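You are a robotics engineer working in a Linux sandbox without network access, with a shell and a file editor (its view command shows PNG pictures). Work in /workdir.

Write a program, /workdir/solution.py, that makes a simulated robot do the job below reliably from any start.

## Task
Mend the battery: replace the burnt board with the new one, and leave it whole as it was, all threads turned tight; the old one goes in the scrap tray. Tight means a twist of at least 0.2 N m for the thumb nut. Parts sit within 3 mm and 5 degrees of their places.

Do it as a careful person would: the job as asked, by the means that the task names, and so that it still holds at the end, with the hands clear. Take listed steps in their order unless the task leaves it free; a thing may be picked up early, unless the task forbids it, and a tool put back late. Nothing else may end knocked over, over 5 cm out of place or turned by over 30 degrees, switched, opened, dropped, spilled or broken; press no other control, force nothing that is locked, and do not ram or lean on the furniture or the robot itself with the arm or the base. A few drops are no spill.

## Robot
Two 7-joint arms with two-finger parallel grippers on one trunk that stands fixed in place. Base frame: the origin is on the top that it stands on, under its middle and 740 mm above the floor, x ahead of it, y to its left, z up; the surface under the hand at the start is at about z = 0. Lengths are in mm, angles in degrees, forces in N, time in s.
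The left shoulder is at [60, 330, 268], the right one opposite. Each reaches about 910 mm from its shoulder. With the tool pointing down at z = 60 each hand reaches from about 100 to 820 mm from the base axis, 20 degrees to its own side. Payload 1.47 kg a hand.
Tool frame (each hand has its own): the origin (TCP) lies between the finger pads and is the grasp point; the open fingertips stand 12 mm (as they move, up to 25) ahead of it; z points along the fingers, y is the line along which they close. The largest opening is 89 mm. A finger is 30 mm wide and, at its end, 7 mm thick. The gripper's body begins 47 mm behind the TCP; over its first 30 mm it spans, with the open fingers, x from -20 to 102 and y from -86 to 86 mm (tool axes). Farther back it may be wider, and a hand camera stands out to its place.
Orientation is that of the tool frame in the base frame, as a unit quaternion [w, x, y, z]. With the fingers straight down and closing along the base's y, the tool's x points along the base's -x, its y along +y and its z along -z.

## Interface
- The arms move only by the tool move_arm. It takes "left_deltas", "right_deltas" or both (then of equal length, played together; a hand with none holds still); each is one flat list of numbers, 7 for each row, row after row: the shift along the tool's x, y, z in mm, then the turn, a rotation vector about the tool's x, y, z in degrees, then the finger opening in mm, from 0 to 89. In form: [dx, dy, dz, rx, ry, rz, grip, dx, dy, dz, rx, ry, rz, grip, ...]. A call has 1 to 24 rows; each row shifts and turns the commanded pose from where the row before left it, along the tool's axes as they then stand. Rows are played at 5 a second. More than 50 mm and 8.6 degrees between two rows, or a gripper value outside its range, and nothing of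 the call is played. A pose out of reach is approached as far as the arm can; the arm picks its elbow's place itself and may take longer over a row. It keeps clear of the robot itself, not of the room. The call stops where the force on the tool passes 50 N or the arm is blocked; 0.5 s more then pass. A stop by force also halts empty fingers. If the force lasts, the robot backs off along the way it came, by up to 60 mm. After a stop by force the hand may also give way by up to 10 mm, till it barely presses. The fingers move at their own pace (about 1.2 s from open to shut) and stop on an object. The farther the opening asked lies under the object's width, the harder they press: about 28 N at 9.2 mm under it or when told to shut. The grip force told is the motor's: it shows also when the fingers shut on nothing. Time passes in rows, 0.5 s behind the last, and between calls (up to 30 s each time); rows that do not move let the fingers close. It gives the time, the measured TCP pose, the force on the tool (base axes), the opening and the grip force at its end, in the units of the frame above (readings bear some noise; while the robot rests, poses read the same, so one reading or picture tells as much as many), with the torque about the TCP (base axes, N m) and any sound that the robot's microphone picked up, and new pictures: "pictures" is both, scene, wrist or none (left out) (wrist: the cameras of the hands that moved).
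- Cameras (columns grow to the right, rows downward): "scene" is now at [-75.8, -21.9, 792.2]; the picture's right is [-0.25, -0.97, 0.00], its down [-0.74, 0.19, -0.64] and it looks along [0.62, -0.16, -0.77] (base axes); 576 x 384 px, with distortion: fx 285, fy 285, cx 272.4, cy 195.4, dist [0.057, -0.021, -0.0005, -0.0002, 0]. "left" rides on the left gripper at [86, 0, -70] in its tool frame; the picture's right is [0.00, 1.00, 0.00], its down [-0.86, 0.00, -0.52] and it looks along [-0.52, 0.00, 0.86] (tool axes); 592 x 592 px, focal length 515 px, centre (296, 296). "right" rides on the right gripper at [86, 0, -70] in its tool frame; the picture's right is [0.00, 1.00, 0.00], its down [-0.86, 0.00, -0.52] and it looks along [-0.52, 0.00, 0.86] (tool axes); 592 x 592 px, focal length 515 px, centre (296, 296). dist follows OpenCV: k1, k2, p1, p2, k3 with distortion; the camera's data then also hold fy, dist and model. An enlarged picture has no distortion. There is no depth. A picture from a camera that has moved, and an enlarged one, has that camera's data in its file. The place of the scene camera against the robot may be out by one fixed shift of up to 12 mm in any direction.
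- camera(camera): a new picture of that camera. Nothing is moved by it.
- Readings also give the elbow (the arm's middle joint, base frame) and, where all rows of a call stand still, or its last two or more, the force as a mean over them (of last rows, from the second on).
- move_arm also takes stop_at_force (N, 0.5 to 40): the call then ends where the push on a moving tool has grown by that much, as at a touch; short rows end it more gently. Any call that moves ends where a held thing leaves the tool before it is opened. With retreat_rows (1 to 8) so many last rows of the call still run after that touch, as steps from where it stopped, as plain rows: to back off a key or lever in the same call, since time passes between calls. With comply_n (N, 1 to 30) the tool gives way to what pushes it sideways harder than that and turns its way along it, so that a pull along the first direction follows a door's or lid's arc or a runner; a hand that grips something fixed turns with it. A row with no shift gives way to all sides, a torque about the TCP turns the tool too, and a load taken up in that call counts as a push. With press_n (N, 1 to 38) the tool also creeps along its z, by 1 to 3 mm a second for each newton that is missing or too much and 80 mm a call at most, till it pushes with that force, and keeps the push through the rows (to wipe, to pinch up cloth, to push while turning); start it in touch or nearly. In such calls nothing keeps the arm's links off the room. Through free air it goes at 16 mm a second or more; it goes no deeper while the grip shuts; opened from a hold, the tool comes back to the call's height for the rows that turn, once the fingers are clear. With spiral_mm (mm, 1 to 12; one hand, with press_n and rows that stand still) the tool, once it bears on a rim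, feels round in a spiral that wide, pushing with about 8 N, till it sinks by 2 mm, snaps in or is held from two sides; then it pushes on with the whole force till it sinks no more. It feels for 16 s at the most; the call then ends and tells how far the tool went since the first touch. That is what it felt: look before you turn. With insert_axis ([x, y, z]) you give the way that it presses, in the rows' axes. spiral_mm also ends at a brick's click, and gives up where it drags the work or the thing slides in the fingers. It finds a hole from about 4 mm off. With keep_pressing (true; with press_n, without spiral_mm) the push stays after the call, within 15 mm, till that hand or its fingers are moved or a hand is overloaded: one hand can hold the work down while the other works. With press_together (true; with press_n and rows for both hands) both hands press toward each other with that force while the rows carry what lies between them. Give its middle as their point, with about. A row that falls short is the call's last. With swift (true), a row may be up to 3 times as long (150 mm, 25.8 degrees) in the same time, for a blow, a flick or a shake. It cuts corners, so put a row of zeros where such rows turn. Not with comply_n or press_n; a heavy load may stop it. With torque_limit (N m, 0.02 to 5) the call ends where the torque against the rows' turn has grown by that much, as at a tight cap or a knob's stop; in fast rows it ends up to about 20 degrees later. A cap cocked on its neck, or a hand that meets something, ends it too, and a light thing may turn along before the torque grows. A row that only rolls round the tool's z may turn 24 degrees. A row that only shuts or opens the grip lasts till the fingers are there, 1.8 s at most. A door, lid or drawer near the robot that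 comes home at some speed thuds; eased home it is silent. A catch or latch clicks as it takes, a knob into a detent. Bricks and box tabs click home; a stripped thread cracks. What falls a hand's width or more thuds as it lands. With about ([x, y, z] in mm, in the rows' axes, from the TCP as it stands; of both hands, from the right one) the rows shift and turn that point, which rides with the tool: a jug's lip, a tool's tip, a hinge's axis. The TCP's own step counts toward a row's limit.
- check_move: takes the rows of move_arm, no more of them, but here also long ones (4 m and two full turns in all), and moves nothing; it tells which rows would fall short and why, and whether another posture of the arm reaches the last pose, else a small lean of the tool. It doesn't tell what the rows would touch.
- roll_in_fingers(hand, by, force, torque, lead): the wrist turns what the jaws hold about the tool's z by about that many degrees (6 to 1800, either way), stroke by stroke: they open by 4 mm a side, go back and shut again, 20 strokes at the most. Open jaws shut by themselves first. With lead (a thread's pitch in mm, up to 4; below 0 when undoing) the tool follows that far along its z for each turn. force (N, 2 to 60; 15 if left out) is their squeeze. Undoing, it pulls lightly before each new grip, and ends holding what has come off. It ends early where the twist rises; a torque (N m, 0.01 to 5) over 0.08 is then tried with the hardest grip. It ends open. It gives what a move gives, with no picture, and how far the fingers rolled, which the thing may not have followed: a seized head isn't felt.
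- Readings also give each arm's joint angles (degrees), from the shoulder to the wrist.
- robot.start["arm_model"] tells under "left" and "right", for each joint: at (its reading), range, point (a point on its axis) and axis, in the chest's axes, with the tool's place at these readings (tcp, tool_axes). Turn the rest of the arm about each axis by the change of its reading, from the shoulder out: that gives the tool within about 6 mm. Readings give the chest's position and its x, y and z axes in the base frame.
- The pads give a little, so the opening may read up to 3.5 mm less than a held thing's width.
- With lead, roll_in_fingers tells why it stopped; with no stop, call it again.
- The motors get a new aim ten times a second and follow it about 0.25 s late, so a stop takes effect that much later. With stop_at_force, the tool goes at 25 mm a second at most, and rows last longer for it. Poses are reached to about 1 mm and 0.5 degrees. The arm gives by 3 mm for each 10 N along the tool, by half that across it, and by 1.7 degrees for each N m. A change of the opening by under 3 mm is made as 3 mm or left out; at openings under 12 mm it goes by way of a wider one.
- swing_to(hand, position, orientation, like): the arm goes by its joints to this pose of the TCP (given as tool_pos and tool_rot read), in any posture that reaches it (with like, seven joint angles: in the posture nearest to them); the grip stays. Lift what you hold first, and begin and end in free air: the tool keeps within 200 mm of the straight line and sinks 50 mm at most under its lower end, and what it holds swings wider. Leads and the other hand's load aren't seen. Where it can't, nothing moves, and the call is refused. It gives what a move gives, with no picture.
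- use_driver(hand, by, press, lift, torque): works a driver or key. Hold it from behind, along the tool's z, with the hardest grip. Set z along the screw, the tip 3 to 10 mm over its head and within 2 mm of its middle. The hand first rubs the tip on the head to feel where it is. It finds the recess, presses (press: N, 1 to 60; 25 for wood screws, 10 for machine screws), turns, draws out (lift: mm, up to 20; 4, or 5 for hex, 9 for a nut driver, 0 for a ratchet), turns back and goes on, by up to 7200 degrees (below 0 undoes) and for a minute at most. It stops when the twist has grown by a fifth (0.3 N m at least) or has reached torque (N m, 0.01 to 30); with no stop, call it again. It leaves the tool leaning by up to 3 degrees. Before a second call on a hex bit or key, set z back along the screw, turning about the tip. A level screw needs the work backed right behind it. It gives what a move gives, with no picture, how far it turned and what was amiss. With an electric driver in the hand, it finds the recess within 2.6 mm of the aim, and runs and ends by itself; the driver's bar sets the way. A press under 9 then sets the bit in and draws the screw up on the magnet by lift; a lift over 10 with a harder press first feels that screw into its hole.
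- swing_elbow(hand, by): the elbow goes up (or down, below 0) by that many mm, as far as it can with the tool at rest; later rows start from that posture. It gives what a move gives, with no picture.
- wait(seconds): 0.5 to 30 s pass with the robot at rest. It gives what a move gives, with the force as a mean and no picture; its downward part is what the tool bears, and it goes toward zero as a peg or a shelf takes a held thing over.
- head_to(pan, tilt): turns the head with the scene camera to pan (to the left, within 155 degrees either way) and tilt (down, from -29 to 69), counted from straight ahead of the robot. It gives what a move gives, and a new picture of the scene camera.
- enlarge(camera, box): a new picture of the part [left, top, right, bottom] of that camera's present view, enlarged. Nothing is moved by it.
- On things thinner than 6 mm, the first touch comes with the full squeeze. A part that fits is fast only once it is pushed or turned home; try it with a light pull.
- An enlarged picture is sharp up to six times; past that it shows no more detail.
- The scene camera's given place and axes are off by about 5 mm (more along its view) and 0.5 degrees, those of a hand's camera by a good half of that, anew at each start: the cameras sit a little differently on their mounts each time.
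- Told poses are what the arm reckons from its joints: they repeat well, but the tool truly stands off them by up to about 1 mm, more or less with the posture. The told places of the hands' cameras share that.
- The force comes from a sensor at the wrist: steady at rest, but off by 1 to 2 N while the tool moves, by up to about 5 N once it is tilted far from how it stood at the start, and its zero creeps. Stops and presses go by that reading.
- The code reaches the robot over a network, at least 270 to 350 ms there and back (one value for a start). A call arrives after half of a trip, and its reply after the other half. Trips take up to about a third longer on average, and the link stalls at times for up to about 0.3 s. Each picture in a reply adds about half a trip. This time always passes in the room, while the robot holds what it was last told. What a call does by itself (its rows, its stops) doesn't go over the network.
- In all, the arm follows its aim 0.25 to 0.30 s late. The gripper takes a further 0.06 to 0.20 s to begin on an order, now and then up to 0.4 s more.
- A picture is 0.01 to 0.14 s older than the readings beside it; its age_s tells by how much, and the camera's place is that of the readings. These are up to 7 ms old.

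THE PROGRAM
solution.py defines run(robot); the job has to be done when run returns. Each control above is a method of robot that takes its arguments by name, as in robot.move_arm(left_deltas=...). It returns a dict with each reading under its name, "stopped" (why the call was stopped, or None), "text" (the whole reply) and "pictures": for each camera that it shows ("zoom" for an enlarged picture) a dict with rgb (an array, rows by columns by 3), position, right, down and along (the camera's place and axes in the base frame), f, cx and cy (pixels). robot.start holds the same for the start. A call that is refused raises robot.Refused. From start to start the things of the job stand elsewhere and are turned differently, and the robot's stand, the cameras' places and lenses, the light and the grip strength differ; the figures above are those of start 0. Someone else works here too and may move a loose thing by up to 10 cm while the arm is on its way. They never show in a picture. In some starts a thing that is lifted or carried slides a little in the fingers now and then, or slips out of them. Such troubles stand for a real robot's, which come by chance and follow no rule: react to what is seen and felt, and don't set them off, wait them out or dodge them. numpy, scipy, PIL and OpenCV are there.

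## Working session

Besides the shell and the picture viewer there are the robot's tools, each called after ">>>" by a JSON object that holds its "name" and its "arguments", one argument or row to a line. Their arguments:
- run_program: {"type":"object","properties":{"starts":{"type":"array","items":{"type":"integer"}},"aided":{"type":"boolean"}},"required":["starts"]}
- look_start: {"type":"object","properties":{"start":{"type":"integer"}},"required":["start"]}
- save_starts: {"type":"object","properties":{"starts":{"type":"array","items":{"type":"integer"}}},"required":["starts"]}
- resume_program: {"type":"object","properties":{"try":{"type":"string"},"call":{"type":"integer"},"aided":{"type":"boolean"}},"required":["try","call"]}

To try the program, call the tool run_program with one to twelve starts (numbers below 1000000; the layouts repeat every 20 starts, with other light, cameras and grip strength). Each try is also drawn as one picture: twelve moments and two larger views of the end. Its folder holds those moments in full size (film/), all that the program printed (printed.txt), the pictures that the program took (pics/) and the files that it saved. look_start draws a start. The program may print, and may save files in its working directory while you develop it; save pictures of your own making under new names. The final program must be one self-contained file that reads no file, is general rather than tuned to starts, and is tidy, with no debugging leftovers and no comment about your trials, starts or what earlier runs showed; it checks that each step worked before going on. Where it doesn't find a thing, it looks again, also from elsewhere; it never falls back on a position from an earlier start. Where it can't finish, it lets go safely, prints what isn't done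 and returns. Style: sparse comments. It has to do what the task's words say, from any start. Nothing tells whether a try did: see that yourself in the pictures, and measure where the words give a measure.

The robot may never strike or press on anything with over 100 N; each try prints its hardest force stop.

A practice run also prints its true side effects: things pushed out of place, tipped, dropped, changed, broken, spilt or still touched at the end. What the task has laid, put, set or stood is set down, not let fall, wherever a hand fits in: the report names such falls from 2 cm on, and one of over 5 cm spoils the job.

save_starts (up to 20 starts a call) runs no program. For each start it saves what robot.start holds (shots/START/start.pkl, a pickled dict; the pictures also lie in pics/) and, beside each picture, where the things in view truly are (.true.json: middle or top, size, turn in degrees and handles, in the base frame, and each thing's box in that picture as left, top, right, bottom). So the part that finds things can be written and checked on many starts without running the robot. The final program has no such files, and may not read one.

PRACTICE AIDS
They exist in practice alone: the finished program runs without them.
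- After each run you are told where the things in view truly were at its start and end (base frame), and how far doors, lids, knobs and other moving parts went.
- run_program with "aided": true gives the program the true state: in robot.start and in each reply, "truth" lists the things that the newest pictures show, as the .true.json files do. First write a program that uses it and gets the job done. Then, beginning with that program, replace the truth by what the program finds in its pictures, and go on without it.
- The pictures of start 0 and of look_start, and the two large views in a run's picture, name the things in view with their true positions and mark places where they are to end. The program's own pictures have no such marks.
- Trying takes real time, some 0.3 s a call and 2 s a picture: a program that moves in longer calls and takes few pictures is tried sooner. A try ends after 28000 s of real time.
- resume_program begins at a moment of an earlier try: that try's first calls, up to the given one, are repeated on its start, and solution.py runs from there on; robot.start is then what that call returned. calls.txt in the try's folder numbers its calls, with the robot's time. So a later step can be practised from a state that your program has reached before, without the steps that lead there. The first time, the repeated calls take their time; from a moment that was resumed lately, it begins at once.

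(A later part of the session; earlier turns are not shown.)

```bash
cd /workdir; wc -l dev/*.py; cat dev/build.sh
```

```text
   122 dev/a_geom.py
   192 dev/b_arm.py
   107 dev/c_view.py
   222 dev/d_shapes.py
   283 dev/e_bench.py
    24 dev/elbow.py
   463 dev/f_handle.py
    32 dev/fake.py
   348 dev/g_job.py
    82 dev/lib0.py
    34 dev/mc.py
    11 dev/mont.py
    60 dev/nutset.py
    23 dev/ortho.py
    18 dev/p1.py
    34 dev/p10.py
    18 dev/p2.py
    32 dev/p3.py
    17 dev/p4.py
    22 dev/p5.py
    43 dev/p6.py
    63 dev/p7.py
    41 dev/p8.py
    24 dev/p9.py
    20 dev/rect.py
    32 dev/spy.py
     5 dev/sub.py
    13 dev/swivel.py
    11 dev/t_leaf.py
    12 dev/t_leaf2.py
    15 dev/t_nut.py
    13 dev/table.py
    49 dev/trayset.py
    47 dev/vt.py
    11 dev/x_norecheck.py
     4 dev/x_short.py
    32 dev/x_tilt.py
    22 dev/x_undo.py
  2601 total
#!/bin/bash
# build.sh dev [extra.py] | final
cd /workdir
if [ "$1" = final ]; then cat dev/a_geom.py dev/b_arm.py dev/c_view.py dev/d_shapes.py dev/e_bench.py dev/f_handle.py dev/g_job.py | grep -v '# dbg$' > solution.py
else cat dev/a_geom.py dev/spy.py dev/b_arm.py dev/c_view.py dev/d_shapes.py dev/e_bench.py dev/f_handle.py dev/g_job.py $2 > solution.py; fi
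python3 -m py_compile solution.py && wc -l solution.py
```

```bash
cd /workdir; cat dev/a_geom.py dev/b_arm.py
```

```text
"""Replace the burnt board of the scooter pack and close the pack again."""
import contextlib
import copy
import itertools
from collections import namedtuple
from functools import cache, partial
from operator import itemgetter

import cv2
import numpy as np
from scipy import ndimage
from scipy.optimize import least_squares
from scipy.spatial.transform import Rotation

X, Y, Z = np.eye(3)
by_cost = itemgetter(0)


class Trouble(Exception):
    """A step cannot be finished."""


class Bump(Trouble):
    """An arm has met something in what was thought to be free air."""


class Missing(Trouble):
    """A thing is not where it was thought to be."""

    def __init__(self, thing):
        super().__init__(f"the {thing.name} is not to be found")
        self.thing = thing


# ---------------------------------------------------------------- geometry

def pose(p=(0, 0, 0), turn=(0, 0, 0)):
    """Rigid transform from a shift in mm and a rotation vector in degrees."""
    T = np.eye(4)
    T[:3, :3] = Rotation.from_rotvec(np.array(turn, float), degrees=True).as_matrix()
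    T[:3, 3] = p
    return T


def flat(x, y, z, yaw):
    return pose((x, y, z), (0, 0, yaw))


def inv(T):
    return np.linalg.inv(T)


def apply(T, points):
    return np.asarray(points) @ T[:3, :3].T + T[:3, 3]


def raised(T, dz):
    return pose((0, 0, dz)) @ T


def backed(T, distance):
    return T @ pose((0, 0, -distance))


def at_height(T, z):
    return raised(T, z - T[2, 3])


def turn_of(T):
    return Rotation.from_matrix(T[:3, :3]).as_rotvec(degrees=True)


def yaw_of(T):
    return np.degrees(np.arctan2(T[1, 0], T[0, 0]))


def tilt_of(T):
    return np.degrees(np.arccos(min(1.0, abs(T[2, 2]))))


def wrap(angle):
    return (angle + 180) % 360 - 180


def norm(v):
    return np.linalg.norm(v, axis=-1)


def unit(v):
    return v / norm(v)[..., None]


def apart(A, B):
    """Distance and angle between two poses."""
    D = inv(A) @ B
    return norm(D[:3, 3]), norm(turn_of(D))


def line(A, B, step=40.0, turn=8.0):
    """Poses on the straight way from A (left out) to B."""
    spin = turn_of(inv(A) @ B)
    n = int(max(1, np.ceil(norm(B[:3, 3] - A[:3, 3]) / step), np.ceil(norm(spin) / turn)))
    poses = []
    for t in np.arange(1, n + 1) / n:
        T = A @ pose(turn=spin * t)
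        T[:3, 3] = A[:3, 3] + t * (B[:3, 3] - A[:3, 3])
        poses.append(T)
    return poses


def through(start, stations, step=40.0):
    return [T for A, B in zip([start] + stations, stations) if max(apart(A, B)) > 0.01 for T in line(A, B, step)]


def nearest(poses, T):
    return min(poses, key=lambda other: norm(other[:3, 3] - T[:3, 3]))


def lattice(xs, ys, zs):
    return np.array(list(itertools.product(xs, ys, zs)), float)


# ---------------------------------------------------------------- arms

TIP = 24.5  # fingertips ahead of the TCP at a narrow opening
FINGER_HALF = 15.0
WRIST_BACK, WRIST_OFFSET = 247.0, 76.0
REACH = (152.0, 643.0)  # from the shoulder to the wrist centre
ROLL_STEP = 23.9
WIDE, AJAR = 89.0, 60.0
FELL_SHORT = "it fell short"


def grip_pose(turn, height, lean=0.0, shift=0.0):
    """Tool pose in a thing's frame, with the fingers' lowest edge at this height. Leaning lifts the camera."""
    corner = FINGER_HALF * np.sin(np.radians(lean))
    return backed(pose(turn=(0, 0, turn)) @ pose((corner + shift, 0, height + abs(corner)), (180, 0, 0))
                  @ pose(turn=(0, lean, 0)), TIP)


class Arm:
    """One arm. `tool` is its measured pose, `aim` the commanded one, `grip` how it holds `held`."""

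    def __init__(self, robot, side):
        self.robot, self.side = robot, side
        self.sign = 1 if side == "left" else -1
        self.shoulder = np.add(robot.start["chest position"], robot.start["arm_model"][side]["point"][0])
        self.mount = np.eye(4)
        self.held = self.grip = None
        self.read(robot.start)
        self.aim = self.first_tool = self.tool
        self.opening = WIDE

    def read(self, reply):
        w, x, y, z = reply[self.side + "_tool_rot"]
        self.tool = pose(reply[self.side + "_tool_pos"], Rotation.from_quat([x, y, z, w]).as_rotvec(degrees=True))
        self.force = np.array(reply[self.side + "_force"])
        self.twist = reply[self.side + "_moment"][2]
        self.gap = reply[self.side + "_finger_gap"]
        self.joints = reply[self.side + "_joint angles"]
        self.elbow = np.array(reply[self.side + "_elbow"])

    def check_hold(self):
        thing = self.held
        if thing:
            thing.pose = self.tool @ inv(self.grip.pose)
            if self.gap < self.grip.width - 4:
                self.held = None
                raise Missing(thing)

    def look(self):
        reply = self.robot.move_arm(**self.rows([self.aim], [self.opening]), pictures="wrist")
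        self.read(reply)
        self.check_hold()
        return View(reply["pictures"][self.side], self)

    def outward(self, p, axis):
        v = p - WRIST_BACK * axis - self.shoulder
        return unit(v - (v @ axis) * axis)

    def stretch(self, T):
        p, axis = T[:3, 3], T[:3, 2]
        return norm(p - WRIST_BACK * axis - WRIST_OFFSET * self.outward(p, axis) - self.shoulder)

    def roll(self, T):
        """Angle of the last joint about the tool's z, with the elbow up."""
        out = self.outward(T[:3, 3], T[:3, 2])
        return np.degrees(np.arctan2(np.cross(out, T[:3, 0]) @ T[:3, 2], out @ T[:3, 0]))

    def present_roll(self):
        joint = -self.sign * self.joints[6]
        return joint + wrap(self.roll(self.aim) - joint)

    def posed(self, p, roll, axis=-Z):
        p = np.asarray(p, float)
        out = self.outward(p, axis)
        T = pose(p)
        T[:3, :3] = np.column_stack([out, np.cross(axis, out), axis])
        return T @ pose(turn=(0, 0, roll))

    def sweep(self, start, roll, goal, bend):
        """Stations that keep the last joint within its range; with bend 1 they circle the shoulder."""
        a, b = start[:3, 3] - self.shoulder, goal[:3, 3] - self.shoulder
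        bearing = np.arctan2(a[1], a[0])
        swing = np.radians(wrap(np.degrees(np.arctan2(b[1], b[0]) - bearing)))
        count = int(np.clip(max(norm(b - a) / 70, abs(self.roll(goal) - roll) / 32), 0, 7)) + 1
        stations = []
        for t in np.arange(1, count + 1) / count:
            straight = a + t * (b - a)
            radius, angle = (1 - t) * norm(a[:2]) + t * norm(b[:2]), bearing + t * swing
            circling = np.array([radius * np.cos(angle), radius * np.sin(angle), straight[2]])
            stations.append(self.posed(self.shoulder + straight + bend * (circling - straight),
                                       (1 - t) * roll + t * self.roll(goal),
                                       unit((1 - t) * start[:3, 2] + t * goal[:3, 2])))
        return stations

    def reckon(self, joints):
        """The tool's pose at these joint angles."""
        model, T = self.robot.start["arm_model"][self.side], np.eye(4)
        points = np.add(model["point"], self.robot.start["chest position"])
        for point, axis, angle in zip(points, np.array(model["axis"]), np.subtract(joints, model["at"])):
            T = T @ pose(point, axis * angle) @ pose(-point)
        return T @ self.first_tool

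    def tuck(self):
        """Draw the hand up and in by the forearm and the wrist alone, so that the elbow stays where it is."""
        def sprawl(joints):
            T = self.reckon(joints)
            p = T[:3, 3] - self.shoulder
            return np.hypot(norm(p[:2]) - 250, p[2] - 330) + tilt_of(T)

        q = self.joints
        postures = [[*q[:3], elbow, q[4], wrist, q[6]] for elbow in range(35, 120, 5) for wrist in range(90, 170, 10)]
        for joints in sorted(postures, key=sprawl)[:24:4]:
            T = self.reckon(joints)
            x, y, z, w = Rotation.from_matrix(T[:3, :3]).as_quat().tolist()
            with contextlib.suppress(self.robot.Refused):
                self.read(self.robot.swing_to(hand=self.side, position=T[:3, 3].tolist(), orientation=[w, x, y, z],
                                              like=joints))
                self.aim = self.tool
                return

    def lift_elbow(self):
        """The elbow wanders aside as the hand turns; bring it back up."""
        across = unit(np.cross(Z, backed(self.tool, WRIST_BACK)[:3, 3] - self.shoulder))
        if abs((self.elbow - self.shoulder) @ across) > 100:
            with contextlib.suppress(self.robot.Refused):
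                self.read(self.robot.swing_elbow(hand=self.side, by=300))

    def rows(self, poses, openings):
        rows = []
        for last, T, opening in zip([self.aim] + poses, poses, openings):
            D = inv(last) @ T
            rows += [*D[:3, 3], *turn_of(D), opening]
        return {self.side + "_deltas": [round(float(v), 4) for v in rows]}

    def can_follow(self, stations):
        picks = np.unique(np.linspace(0, len(stations) - 1, 24).round().astype(int))
        try:
            reply = self.robot.check_move(**self.rows([stations[i] for i in picks], [self.opening] * 24))
        except self.robot.Refused:
            return False
        return "fall short" not in reply["text"]

    def play(self, poses, openings=None, **options):
        """Follow the poses, one a row. Returns why the arm stopped early, or None."""
        openings = openings or [self.opening] * len(poses)
        for i in range(0, len(poses), 24):
            start, part = self.aim, poses[i:i + 24]
            reply = self.robot.move_arm(**self.rows(part, openings[i:]), **options)
            self.read(reply)
            self.aim, self.opening = part[-1], openings[i + len(part) - 1]
            stopped = reply["stopped"] or (apart(self.tool, self.aim)[0] > 12 and FELL_SHORT)
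            if stopped or "out of reach" in reply["text"]:
                on_line = stopped and "row's line" in stopped
                self.aim = nearest(through(start, part, 0.1), self.tool) if on_line else self.tool
            self.check_hold()
            if stopped:
                return stopped
        return None

    def follow(self, stations):
        """Pass the stations in free air and come to rest at the last. Back off from what it meets."""
        poses = [self.aim] + through(self.aim, stations)
        stopped = self.play(poses[1:] + stations[-1:])
        if stopped:
            reached = np.argmin([sum(apart(T, self.tool)) for T in poses])
            if "left the tool" in stopped:  # no obstacle; this may be told a call after the fingers have shown it
                self.rest()
                return self.follow(poses[reached:])
            if stopped != FELL_SHORT:
                self.play(through(self.aim, poses[max(0, reached - 2):max(1, reached)][::-1]))
            raise Bump(f"the {self.side} arm was stopped ({stopped})")

    def settle(self, T):
        """Come to rest at T, and make up for what the joints lag behind."""
        self.follow([T])
        for _ in range(3):
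            shift, turn = apart(self.tool, T)
            if shift > 0.5 or turn > 0.4:
                self.follow([T @ inv(self.tool) @ self.aim])

    def feel(self, T, step=1.5, force=4):
        """Move to T in short rows. Returns whether a touch ended it."""
        return bool(self.play(line(self.aim, T, step), stop_at_force=force))

    def rest(self, rows=2):
        self.play([self.aim] * rows)

    def fingers(self, opening):
        self.opening = opening
        self.rest(1)
```

```bash
cd /workdir; cat dev/g_job.py
```

```text
# ---------------------------------------------------------------- the job

NUT_GRIP_Z = HATCH_TOP + 2.5 + TIP
NUT_WIDTH, NUT_OPEN, NUT_SHUT = NUT_GRIPS[0].width, NUT_GRIPS[0].opening, 13.0
THREAD_START = 78.0  # height of a nut that has sunk onto its stud
PITCH = 1.0
FEWEST_TURNS = 4.5  # a nut that stops sooner is jammed
FREE, TIGHT, AMPLE = 0.12, 0.22, 0.28  # twists in N m
DO_UP, UNDO = 1, -1
STROKES = ((-120, 10), (-150, 10), (-90, 10), (-95, 8), (-150, 8), (-45, 8), (-70, 6), (-145, 6), (0, 6))  # roll, rows
TRAY_ROOM = (69, 44)
ELBOW_ROOM = 250.0  # an arm that stands nearer to the bench's frame is only tucked away


class Job(Handler):
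    def __init__(self, robot):
        super().__init__(robot)
        self.seat = flat(BAY_X, 0, BOARD_SEAT, 0)
        self.lid = flat(BAY_X, 0, PACK_TOP, 0)
        self.rolls = None  # the wrist's stroke at the stud in hand

    def steps(self):
        bench = self.bench
        nuts = bench.studs.items()
        return [
            ("find the things", self.survey),
            ("measure the pack", self.measure_pack),
            *[("take off a thumb nut", partial(self.remove_nut, *nut)) for nut in nuts],
            ("take off the hatch", partial(self.carry, bench.hatch)),
            ("put the burnt board in the scrap tray", partial(self.carry, bench.old, self.scrap_goals())),
            ("fit the new board", partial(self.carry, bench.new, [Goal(0, bench.pack, self.seat)])),
            ("fit the hatch", partial(self.carry, bench.hatch, [Goal(0, bench.pack, self.lid)])),
            *[("screw a thumb nut on tight", partial(self.fit_nut, *nut)) for nut in nuts],
            ("check the closed pack", self.inspect),
        ]

    def scrap_goals(self):
        goals = []
        for x, y, yaw in itertools.product((0, -15, 15), (0, -10, 10), range(0, 360, 10)):
            place = flat(x, y, TRAY_FLOOR, yaw)
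            spare = (TRAY_ROOM - abs(apply(place, self.bench.old.hull)[:, :2])).min()
            if spare >= 0:
                goals.append(Goal((18 - spare) / 10, self.bench.tray, place))
        return goals

    def survey(self):
        bench, start = self.bench, self.robot.start["pictures"]
        views = [View(start[arm.side], arm) for arm in self.arms] + [View(start["scene"]), self.overview((380, 0))]
        self.search_bench([bench.pack], views)
        self.workers = [arm for arm in self.arms if bench.to_back(arm.shoulder) > ELBOW_ROOM] or self.arms
        log("   back", bench.back, [arm.side for arm in self.workers])  # dbg
        for arm in self.arms:
            if arm not in self.workers:
                arm.tuck()
                views.append(self.overview((450, 100 * arm.sign)))
            elif bench.to_back(arm.tool[:3, 3]) < 150:
                self.stand_clear(arm)
                views.append(self.overview((380, 100 * arm.sign)))
        self.search_bench([bench.leaflet, bench.tray, bench.new], views)
        self.lay_out_pack()

    def search_bench(self, things, views):
        """Place the things roughly, and add views from elsewhere as long as one is missing."""
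        for arm, least in ((None, 0.65), (self.workers[0], 0.6), (self.workers[-1], 0.4)):
            if arm:
                views += self.look_round(arm) + [self.overview((380, 150 * arm.sign))]
            things = [thing for thing in things if not self.spot(thing, views, least)]
            if self.bench.pack.pose is not None:
                self.bench.map(views)
            if not things:
                return
        raise Missing(things[0])

    def lay_out_pack(self):
        bench = self.bench
        bench.hatch.pose, bench.old.pose = bench.pack.pose @ self.lid, bench.pack.pose @ self.seat
        for nut, x in bench.studs.items():
            nut.pose = bench.pack.pose @ flat(x, 0, HATCH_TOP, 0)

    def measure_pack(self):
        """Measure the pack with each arm. What its rough place was out by also corrects its neighbours."""
        bench, rough = self.bench, self.bench.pack.pose[:3, 3]
        arms = sorted(self.workers, key=lambda arm: -sum(self.stud_strain(arm, x) for x in STUDS_X))
        fitters = [arm for arm in arms if self.calibrate(arm)]
        if not fitters:
            raise Trouble("the pack can't be measured")
        for thing in bench.things:
            thing.fitters = fitters
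        for thing in (bench.tray, bench.leaflet):
            thing.pose = pose(bench.pack.pose[:3, 3] - rough) @ thing.pose

    def calibrate(self, arm):
        """Find the pack's pose and the hand camera's true mounting from views all round."""
        pack, views = self.bench.pack, []
        self.use(arm)
        arm.opening = WIDE
        side = np.sign(arm.present_roll() or 1)
        for x, z, roll in ((10, 240, 110), (-50, 180, 105), (110, 180, 35), (-30, 180, -35), (90, 180, -105),
                           (30, 220, -70), (30, 220, 0), (30, 220, 70)):
            if len(views) < 5 and self.travel(arm, arm.posed(apply(pack.pose, (x, 0, z)), roll * side)):
                views.append(arm.look())
        if len(views) < 4:
            return False
        T, _ = search(CLOSED_PACK, views[:1], pack.pose[:2, 3], 60, 0.0, 2.5)
        T, _ = fit(CLOSED_PACK, views[:1], T, (8, 8, 4, 1, 1, 3), (16, 10, 6))
        T, agree = fit(CLOSED_PACK, views, flat(*T[:2, 3], 0, yaw_of(T)), (8, 8, 0.3, 0.05, 0.05, 3),
                       (30, 20, 12, 7, 4, 3), (4, 4, 4, 0.7, 0.7, 0.7))
        log("   calibrated", arm.side, show(T), "%.2f" % agree, arm.mount[:3, 3], turn_of(arm.mount))  # dbg
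        if agree < 0.6:
            arm.mount = np.eye(4)
            return False
        self.adopt_pack(arm, T)
        self.lay_out_pack()
        self.bench.map(views)
        return True

    # ---- thumb nuts

    def over_stud(self, arm, x, z, roll):
        return arm.posed(apply(self.bench.pack.pose, (x, 0, z)), roll)

    def wound(self, arm, x, z, roll):
        """Rows over a stud from the wrist's present roll to this one."""
        return [self.over_stud(arm, x, z, r) for r in np.linspace(arm.present_roll(), roll, len(self.rolls))]

    def stud_strain(self, arm, x):
        return min(20, self.bench.strain(arm, self.over_stud(arm, x, NUT_GRIP_Z, 0)))

    def choose_stroke(self, arm, x, way):
        """Go above a stud, to the start of the widest stroke that the wrist can make. Returns whether it has one."""
        for low, rows in STROKES:
            rolls = low + ROLL_STEP * np.arange(rows + 1)
            stroke = [self.over_stud(arm, x, NUT_GRIP_Z, roll) for roll in rolls[::way]]
            above = [raised(T, HOVER + THREAD_START - HATCH_TOP) for T in stroke]
            if (min(self.bench.room(apply(T, hand(AJAR)), arm.held) for T in stroke) > 15
                    and self.travel(arm, above[0], stroke) and arm.can_follow(above)):
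                self.rolls = rolls
                return True
        return False

    def straddle(self, nut, x, z):
        """Bring the open fingers of the arm that suits it down round a nut on its stud."""
        for arm in sorted(nut.fitters, key=lambda arm: self.stud_strain(arm, x) + self.change_cost(arm)):
            self.use(arm)
            arm.opening = AJAR
            if self.choose_stroke(arm, x, UNDO):
                break
        else:
            raise Trouble("there is no room to turn a thumb nut")
        nut.fitters = [arm]
        self.check_pack(arm.look(), PACK._replace(rims=PACK.rims + moved(NUT.rims, pose((x, 0, nut.pose[2, 3])))))
        arm.opening = NUT_OPEN
        arm.follow([self.over_stud(arm, x, z + 22, self.rolls[-1])])
        if arm.feel(raised(arm.aim, -22), 4, 8):
            raise Missing(nut)
        return arm

    def check_nut(self, arm, nut):
        if abs(arm.gap - NUT_WIDTH) > 2.5:
            arm.fingers(NUT_OPEN)
            raise Missing(nut)

    def stays(self, arm, zero):
        """Whether the nut in the fingers withstands a light pull. If not, it ends lifted off its stud."""
        return arm.force[2] - zero < -2.5 or arm.feel(raised(arm.aim, 8), 2, 5)

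    def inch(self, arm, nut, x, first, last):
        """Turn a seated nut in small steps with the hardest grip, and give the twist after each."""
        arm.fingers(NUT_OPEN)
        arm.follow([self.over_stud(arm, x, NUT_GRIP_Z, first)])
        zero, way = arm.twist, np.sign(last - first)
        arm.fingers(0.0)
        self.check_nut(arm, nut)
        for roll in np.arange(first, last, 4 * way)[1:]:
            arm.play([self.over_stud(arm, x, NUT_GRIP_Z, roll)])
            yield way * (arm.twist - zero)

    def loosen(self, arm, nut, x):
        """Work a nut back until it runs free for longer than the fingers take to slip from rib to rib."""
        for _ in range(24):
            twists = []
            for twist in self.inch(arm, nut, x, self.rolls[-1], self.rolls[0]):
                twists.append(twist)
                if len(twists) > 8 and max(twists[-8:]) < FREE:
                    log("   loose", np.array(twists))  # dbg
                    return
        raise Trouble("a thumb nut doesn't come loose")

    def unscrew(self, nut, x):
        """Turn a nut back stroke by stroke, until a light pull lifts it off."""
        arm = self.straddle(nut, x, NUT_GRIP_Z)
        lead, zero, z = PITCH * np.ptp(self.rolls) / 360, arm.force[2], NUT_GRIP_Z
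        self.loosen(arm, nut, x)
        for _ in range(int(9 * PITCH / lead)):
            back = self.wound(arm, x, z, self.rolls[-1])
            stroke = [self.over_stud(arm, x, z, roll) for roll in self.rolls[::UNDO]]
            openings = [arm.opening] + [NUT_OPEN] * len(back) + [NUT_SHUT] * (len(stroke) + 1)
            if arm.play(back[:1] + back + stroke + [raised(stroke[-1], 2.6)], openings):
                break
            self.check_nut(arm, nut)
            z = min(z + lead, NUT_GRIP_Z + 6.5)
            if not self.stays(arm, zero):
                arm.held, arm.grip = nut, NUT_GRIPS[0]
                arm.follow([raised(arm.aim, 40)])
                return
        arm.fingers(NUT_OPEN)
        raise Missing(nut)

    def remove_nut(self, nut, x):
        for _ in range(5):
            try:
                self.unscrew(nut, x)
            except Missing:
                self.find(nut)
            self.carry(nut)
            if not self.bench.on_stud(nut):
                return
        raise Trouble("a thumb nut can't be taken off")

    def fit_nut(self, nut, x):
        goals = [Goal(0, self.bench.pack, flat(x, 0, THREAD_START, yaw)) for yaw in range(0, 360, 30)]
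        for _ in range(5):
            self.carry(nut, goals, partial(self.start_thread, x))
            try:
                arm = self.active if self.active.held else self.straddle(nut, x, NUT_GRIP_Z + 5)
                seated = self.screw_down(arm, nut, x)
                if seated:
                    self.tighten(arm, nut, x)
                arm.fingers(NUT_OPEN)
                arm.follow([raised(arm.aim, HOVER)])
                nut.pose = self.bench.pack.pose @ flat(x, 0, HATCH_TOP if seated else THREAD_START, 0)
                if seated:
                    return
                self.unscrew(nut, x)
            except Missing:
                self.find(nut)
        raise Trouble("a thumb nut doesn't go down its thread")

    def start_thread(self, x, arm, _):
        """Set the held nut on its stud and turn it until the thread holds it."""
        nut, pack = arm.held, self.bench.pack
        if not self.choose_stroke(arm, x, DO_UP):
            return False
        yaw = yaw_of(arm.aim) - yaw_of(arm.grip.pose) - yaw_of(pack.pose)
        goal = self.bring_over(arm, [Goal(0, pack, flat(x, 0, THREAD_START, yaw))])
        if goal is None:
            return False
        for count, shift in enumerate(NUDGES[:1] + NUDGES):
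            place = goal.pose @ pose(apply(flat(0, 0, 0, yaw_of(arm.grip.pose)), shift))
            arm.follow([raised(place @ arm.grip.pose, 9)])
            if count < 2 or count % 3 == 0:
                self.check_grip(arm, arm.look())
            arm.settle(raised(place @ arm.grip.pose, 7))
            zero = arm.force[2]
            arm.feel(raised(arm.aim, -9), 1.0)
            log("   nut", shift, "height %.2f" % nut.pose[2, 3])  # dbg
            if nut.pose[2, 3] < STUD_TOP - 0.4 and self.first_turn(arm, zero):
                return True
        arm.follow([raised(arm.aim, 50)])
        return False

    def first_turn(self, arm, zero):
        """One stroke from the start of the thread, undone if it jams. Returns whether the thread holds."""
        place = raised(arm.aim, -0.8) @ inv(arm.grip.pose)
        turns, first = np.arange(0, np.ptp(self.rolls), 8.2), arm.present_roll()
        helix = [place @ flat(0, 0, -PITCH * turn / 360, -turn) @ arm.grip.pose for turn in turns]
        if arm.play(helix, torque_limit=0.15):
            arm.play(helix[:np.searchsorted(turns, arm.present_roll() - first) + 1][::-1])
            helix = helix[:1]
        arm.play([raised(helix[-1], 3.4)] * 3)
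        holds = self.stays(arm, zero)
        arm.play(helix[-1:] if holds else [raised(T, 11) for T in helix[::-1]])
        return holds

    def screw_down(self, arm, nut, x):
        """Turn a nut from the start of its thread until it stops. Returns whether it went all the way."""
        rolls, turns, stops = self.rolls, 0, 0
        if arm.held:
            arm.held, turns = None, (arm.present_roll() - rolls[0]) / 360
            arm.fingers(NUT_OPEN)
            arm.follow([self.over_stud(arm, x, NUT_GRIP_Z + 4.5, arm.present_roll())])
        while turns < 10 and stops < (1 if turns > FEWEST_TURNS else 3):
            z = NUT_GRIP_Z + max(0, 5.2 - PITCH * turns)
            back = self.wound(arm, x, z, rolls[0])
            arm.play(back + back[-1:], [NUT_OPEN] * len(back) + [NUT_SHUT])
            self.check_nut(arm, nut)
            stopped = arm.play([self.over_stud(arm, x, z, roll) for roll in rolls[1:]], torque_limit=0.15)
            stops = stops + 1 if stopped else 0
            turns += (arm.present_roll() - rolls[0]) / 360
        log("   turns %.2f" % turns)  # dbg
        return stops > 0 and turns > FEWEST_TURNS

    def tighten(self, arm, nut, x):
        """Turn on until the wrist feels the twist that is asked, with as much to spare as the grip gives."""
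        twists = []
        for wanted in [AMPLE] * 3 + [TIGHT] * 5:
            first = np.clip(arm.present_roll() - 20, self.rolls[0], self.rolls[-1] - 60)
            twists += self.inch(arm, nut, x, first, first + 58)
            log("   twists", np.array(twists[-14:]))  # dbg
            if max(twists) >= wanted:
                return
        raise Trouble("a thumb nut doesn't get tight")

    def inspect(self):
        """Look the pack over, from other sides as well where glare hides a nut."""
        arm, bench, unseen = self.active, self.bench, self.bench.nuts
        arm.opening = WIDE
        for roll in (np.clip(arm.present_roll(), -110, 110), -90, 90, 0):
            if self.travel(arm, arm.posed(apply(bench.pack.pose, (BAY_X, 0, 240)), roll)):
                view = arm.look()
                _, agree = fit(CLOSED_PACK, [view], bench.pack.pose, LEVEL)
                log("   closed", "%.2f" % agree)  # dbg
                unseen = [nut for nut in unseen if not (agree > 0.5 and self.sight(nut, view) and bench.on_stud(nut))]
                if not unseen:
                    return
        raise Trouble("the pack isn't seen to be whole")

    def withdraw(self):
        """Set down whatever is held and take the hands clear."""
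        for arm in self.workers:
            with contextlib.suppress(Trouble, self.robot.Refused):
                if arm.held:
                    self.put(arm, self.bench.spots(arm.held))
            with contextlib.suppress(Trouble, self.robot.Refused):
                if arm.held:
                    arm.feel(at_height(arm.aim, 20), 3)
                    self.let_go(arm)
            with contextlib.suppress(Trouble, self.robot.Refused):
                if not arm.held and arm.aim[2, 3] < 250:
                    arm.fingers(min(arm.gap + 7, WIDE))
                    arm.follow([at_height(arm.aim, 250)])


def run(robot):
    robot = Spy(robot)  # dbg
    job = Job(robot)
    steps = job.steps()
    for done, (name, step) in enumerate(steps):
        log("==", name)  # dbg
        try:
            step()
        except Exception as trouble:
            log(traceback.format_exc())  # dbg
            print(f"Stopped: {trouble}. Not done: " + "; ".join(name for name, _ in steps[done:]) + ".")
            break
    else:
        print("The new board is in, the pack is closed with both nuts tight, and the burnt board is in the tray.")
    job.withdraw()
```

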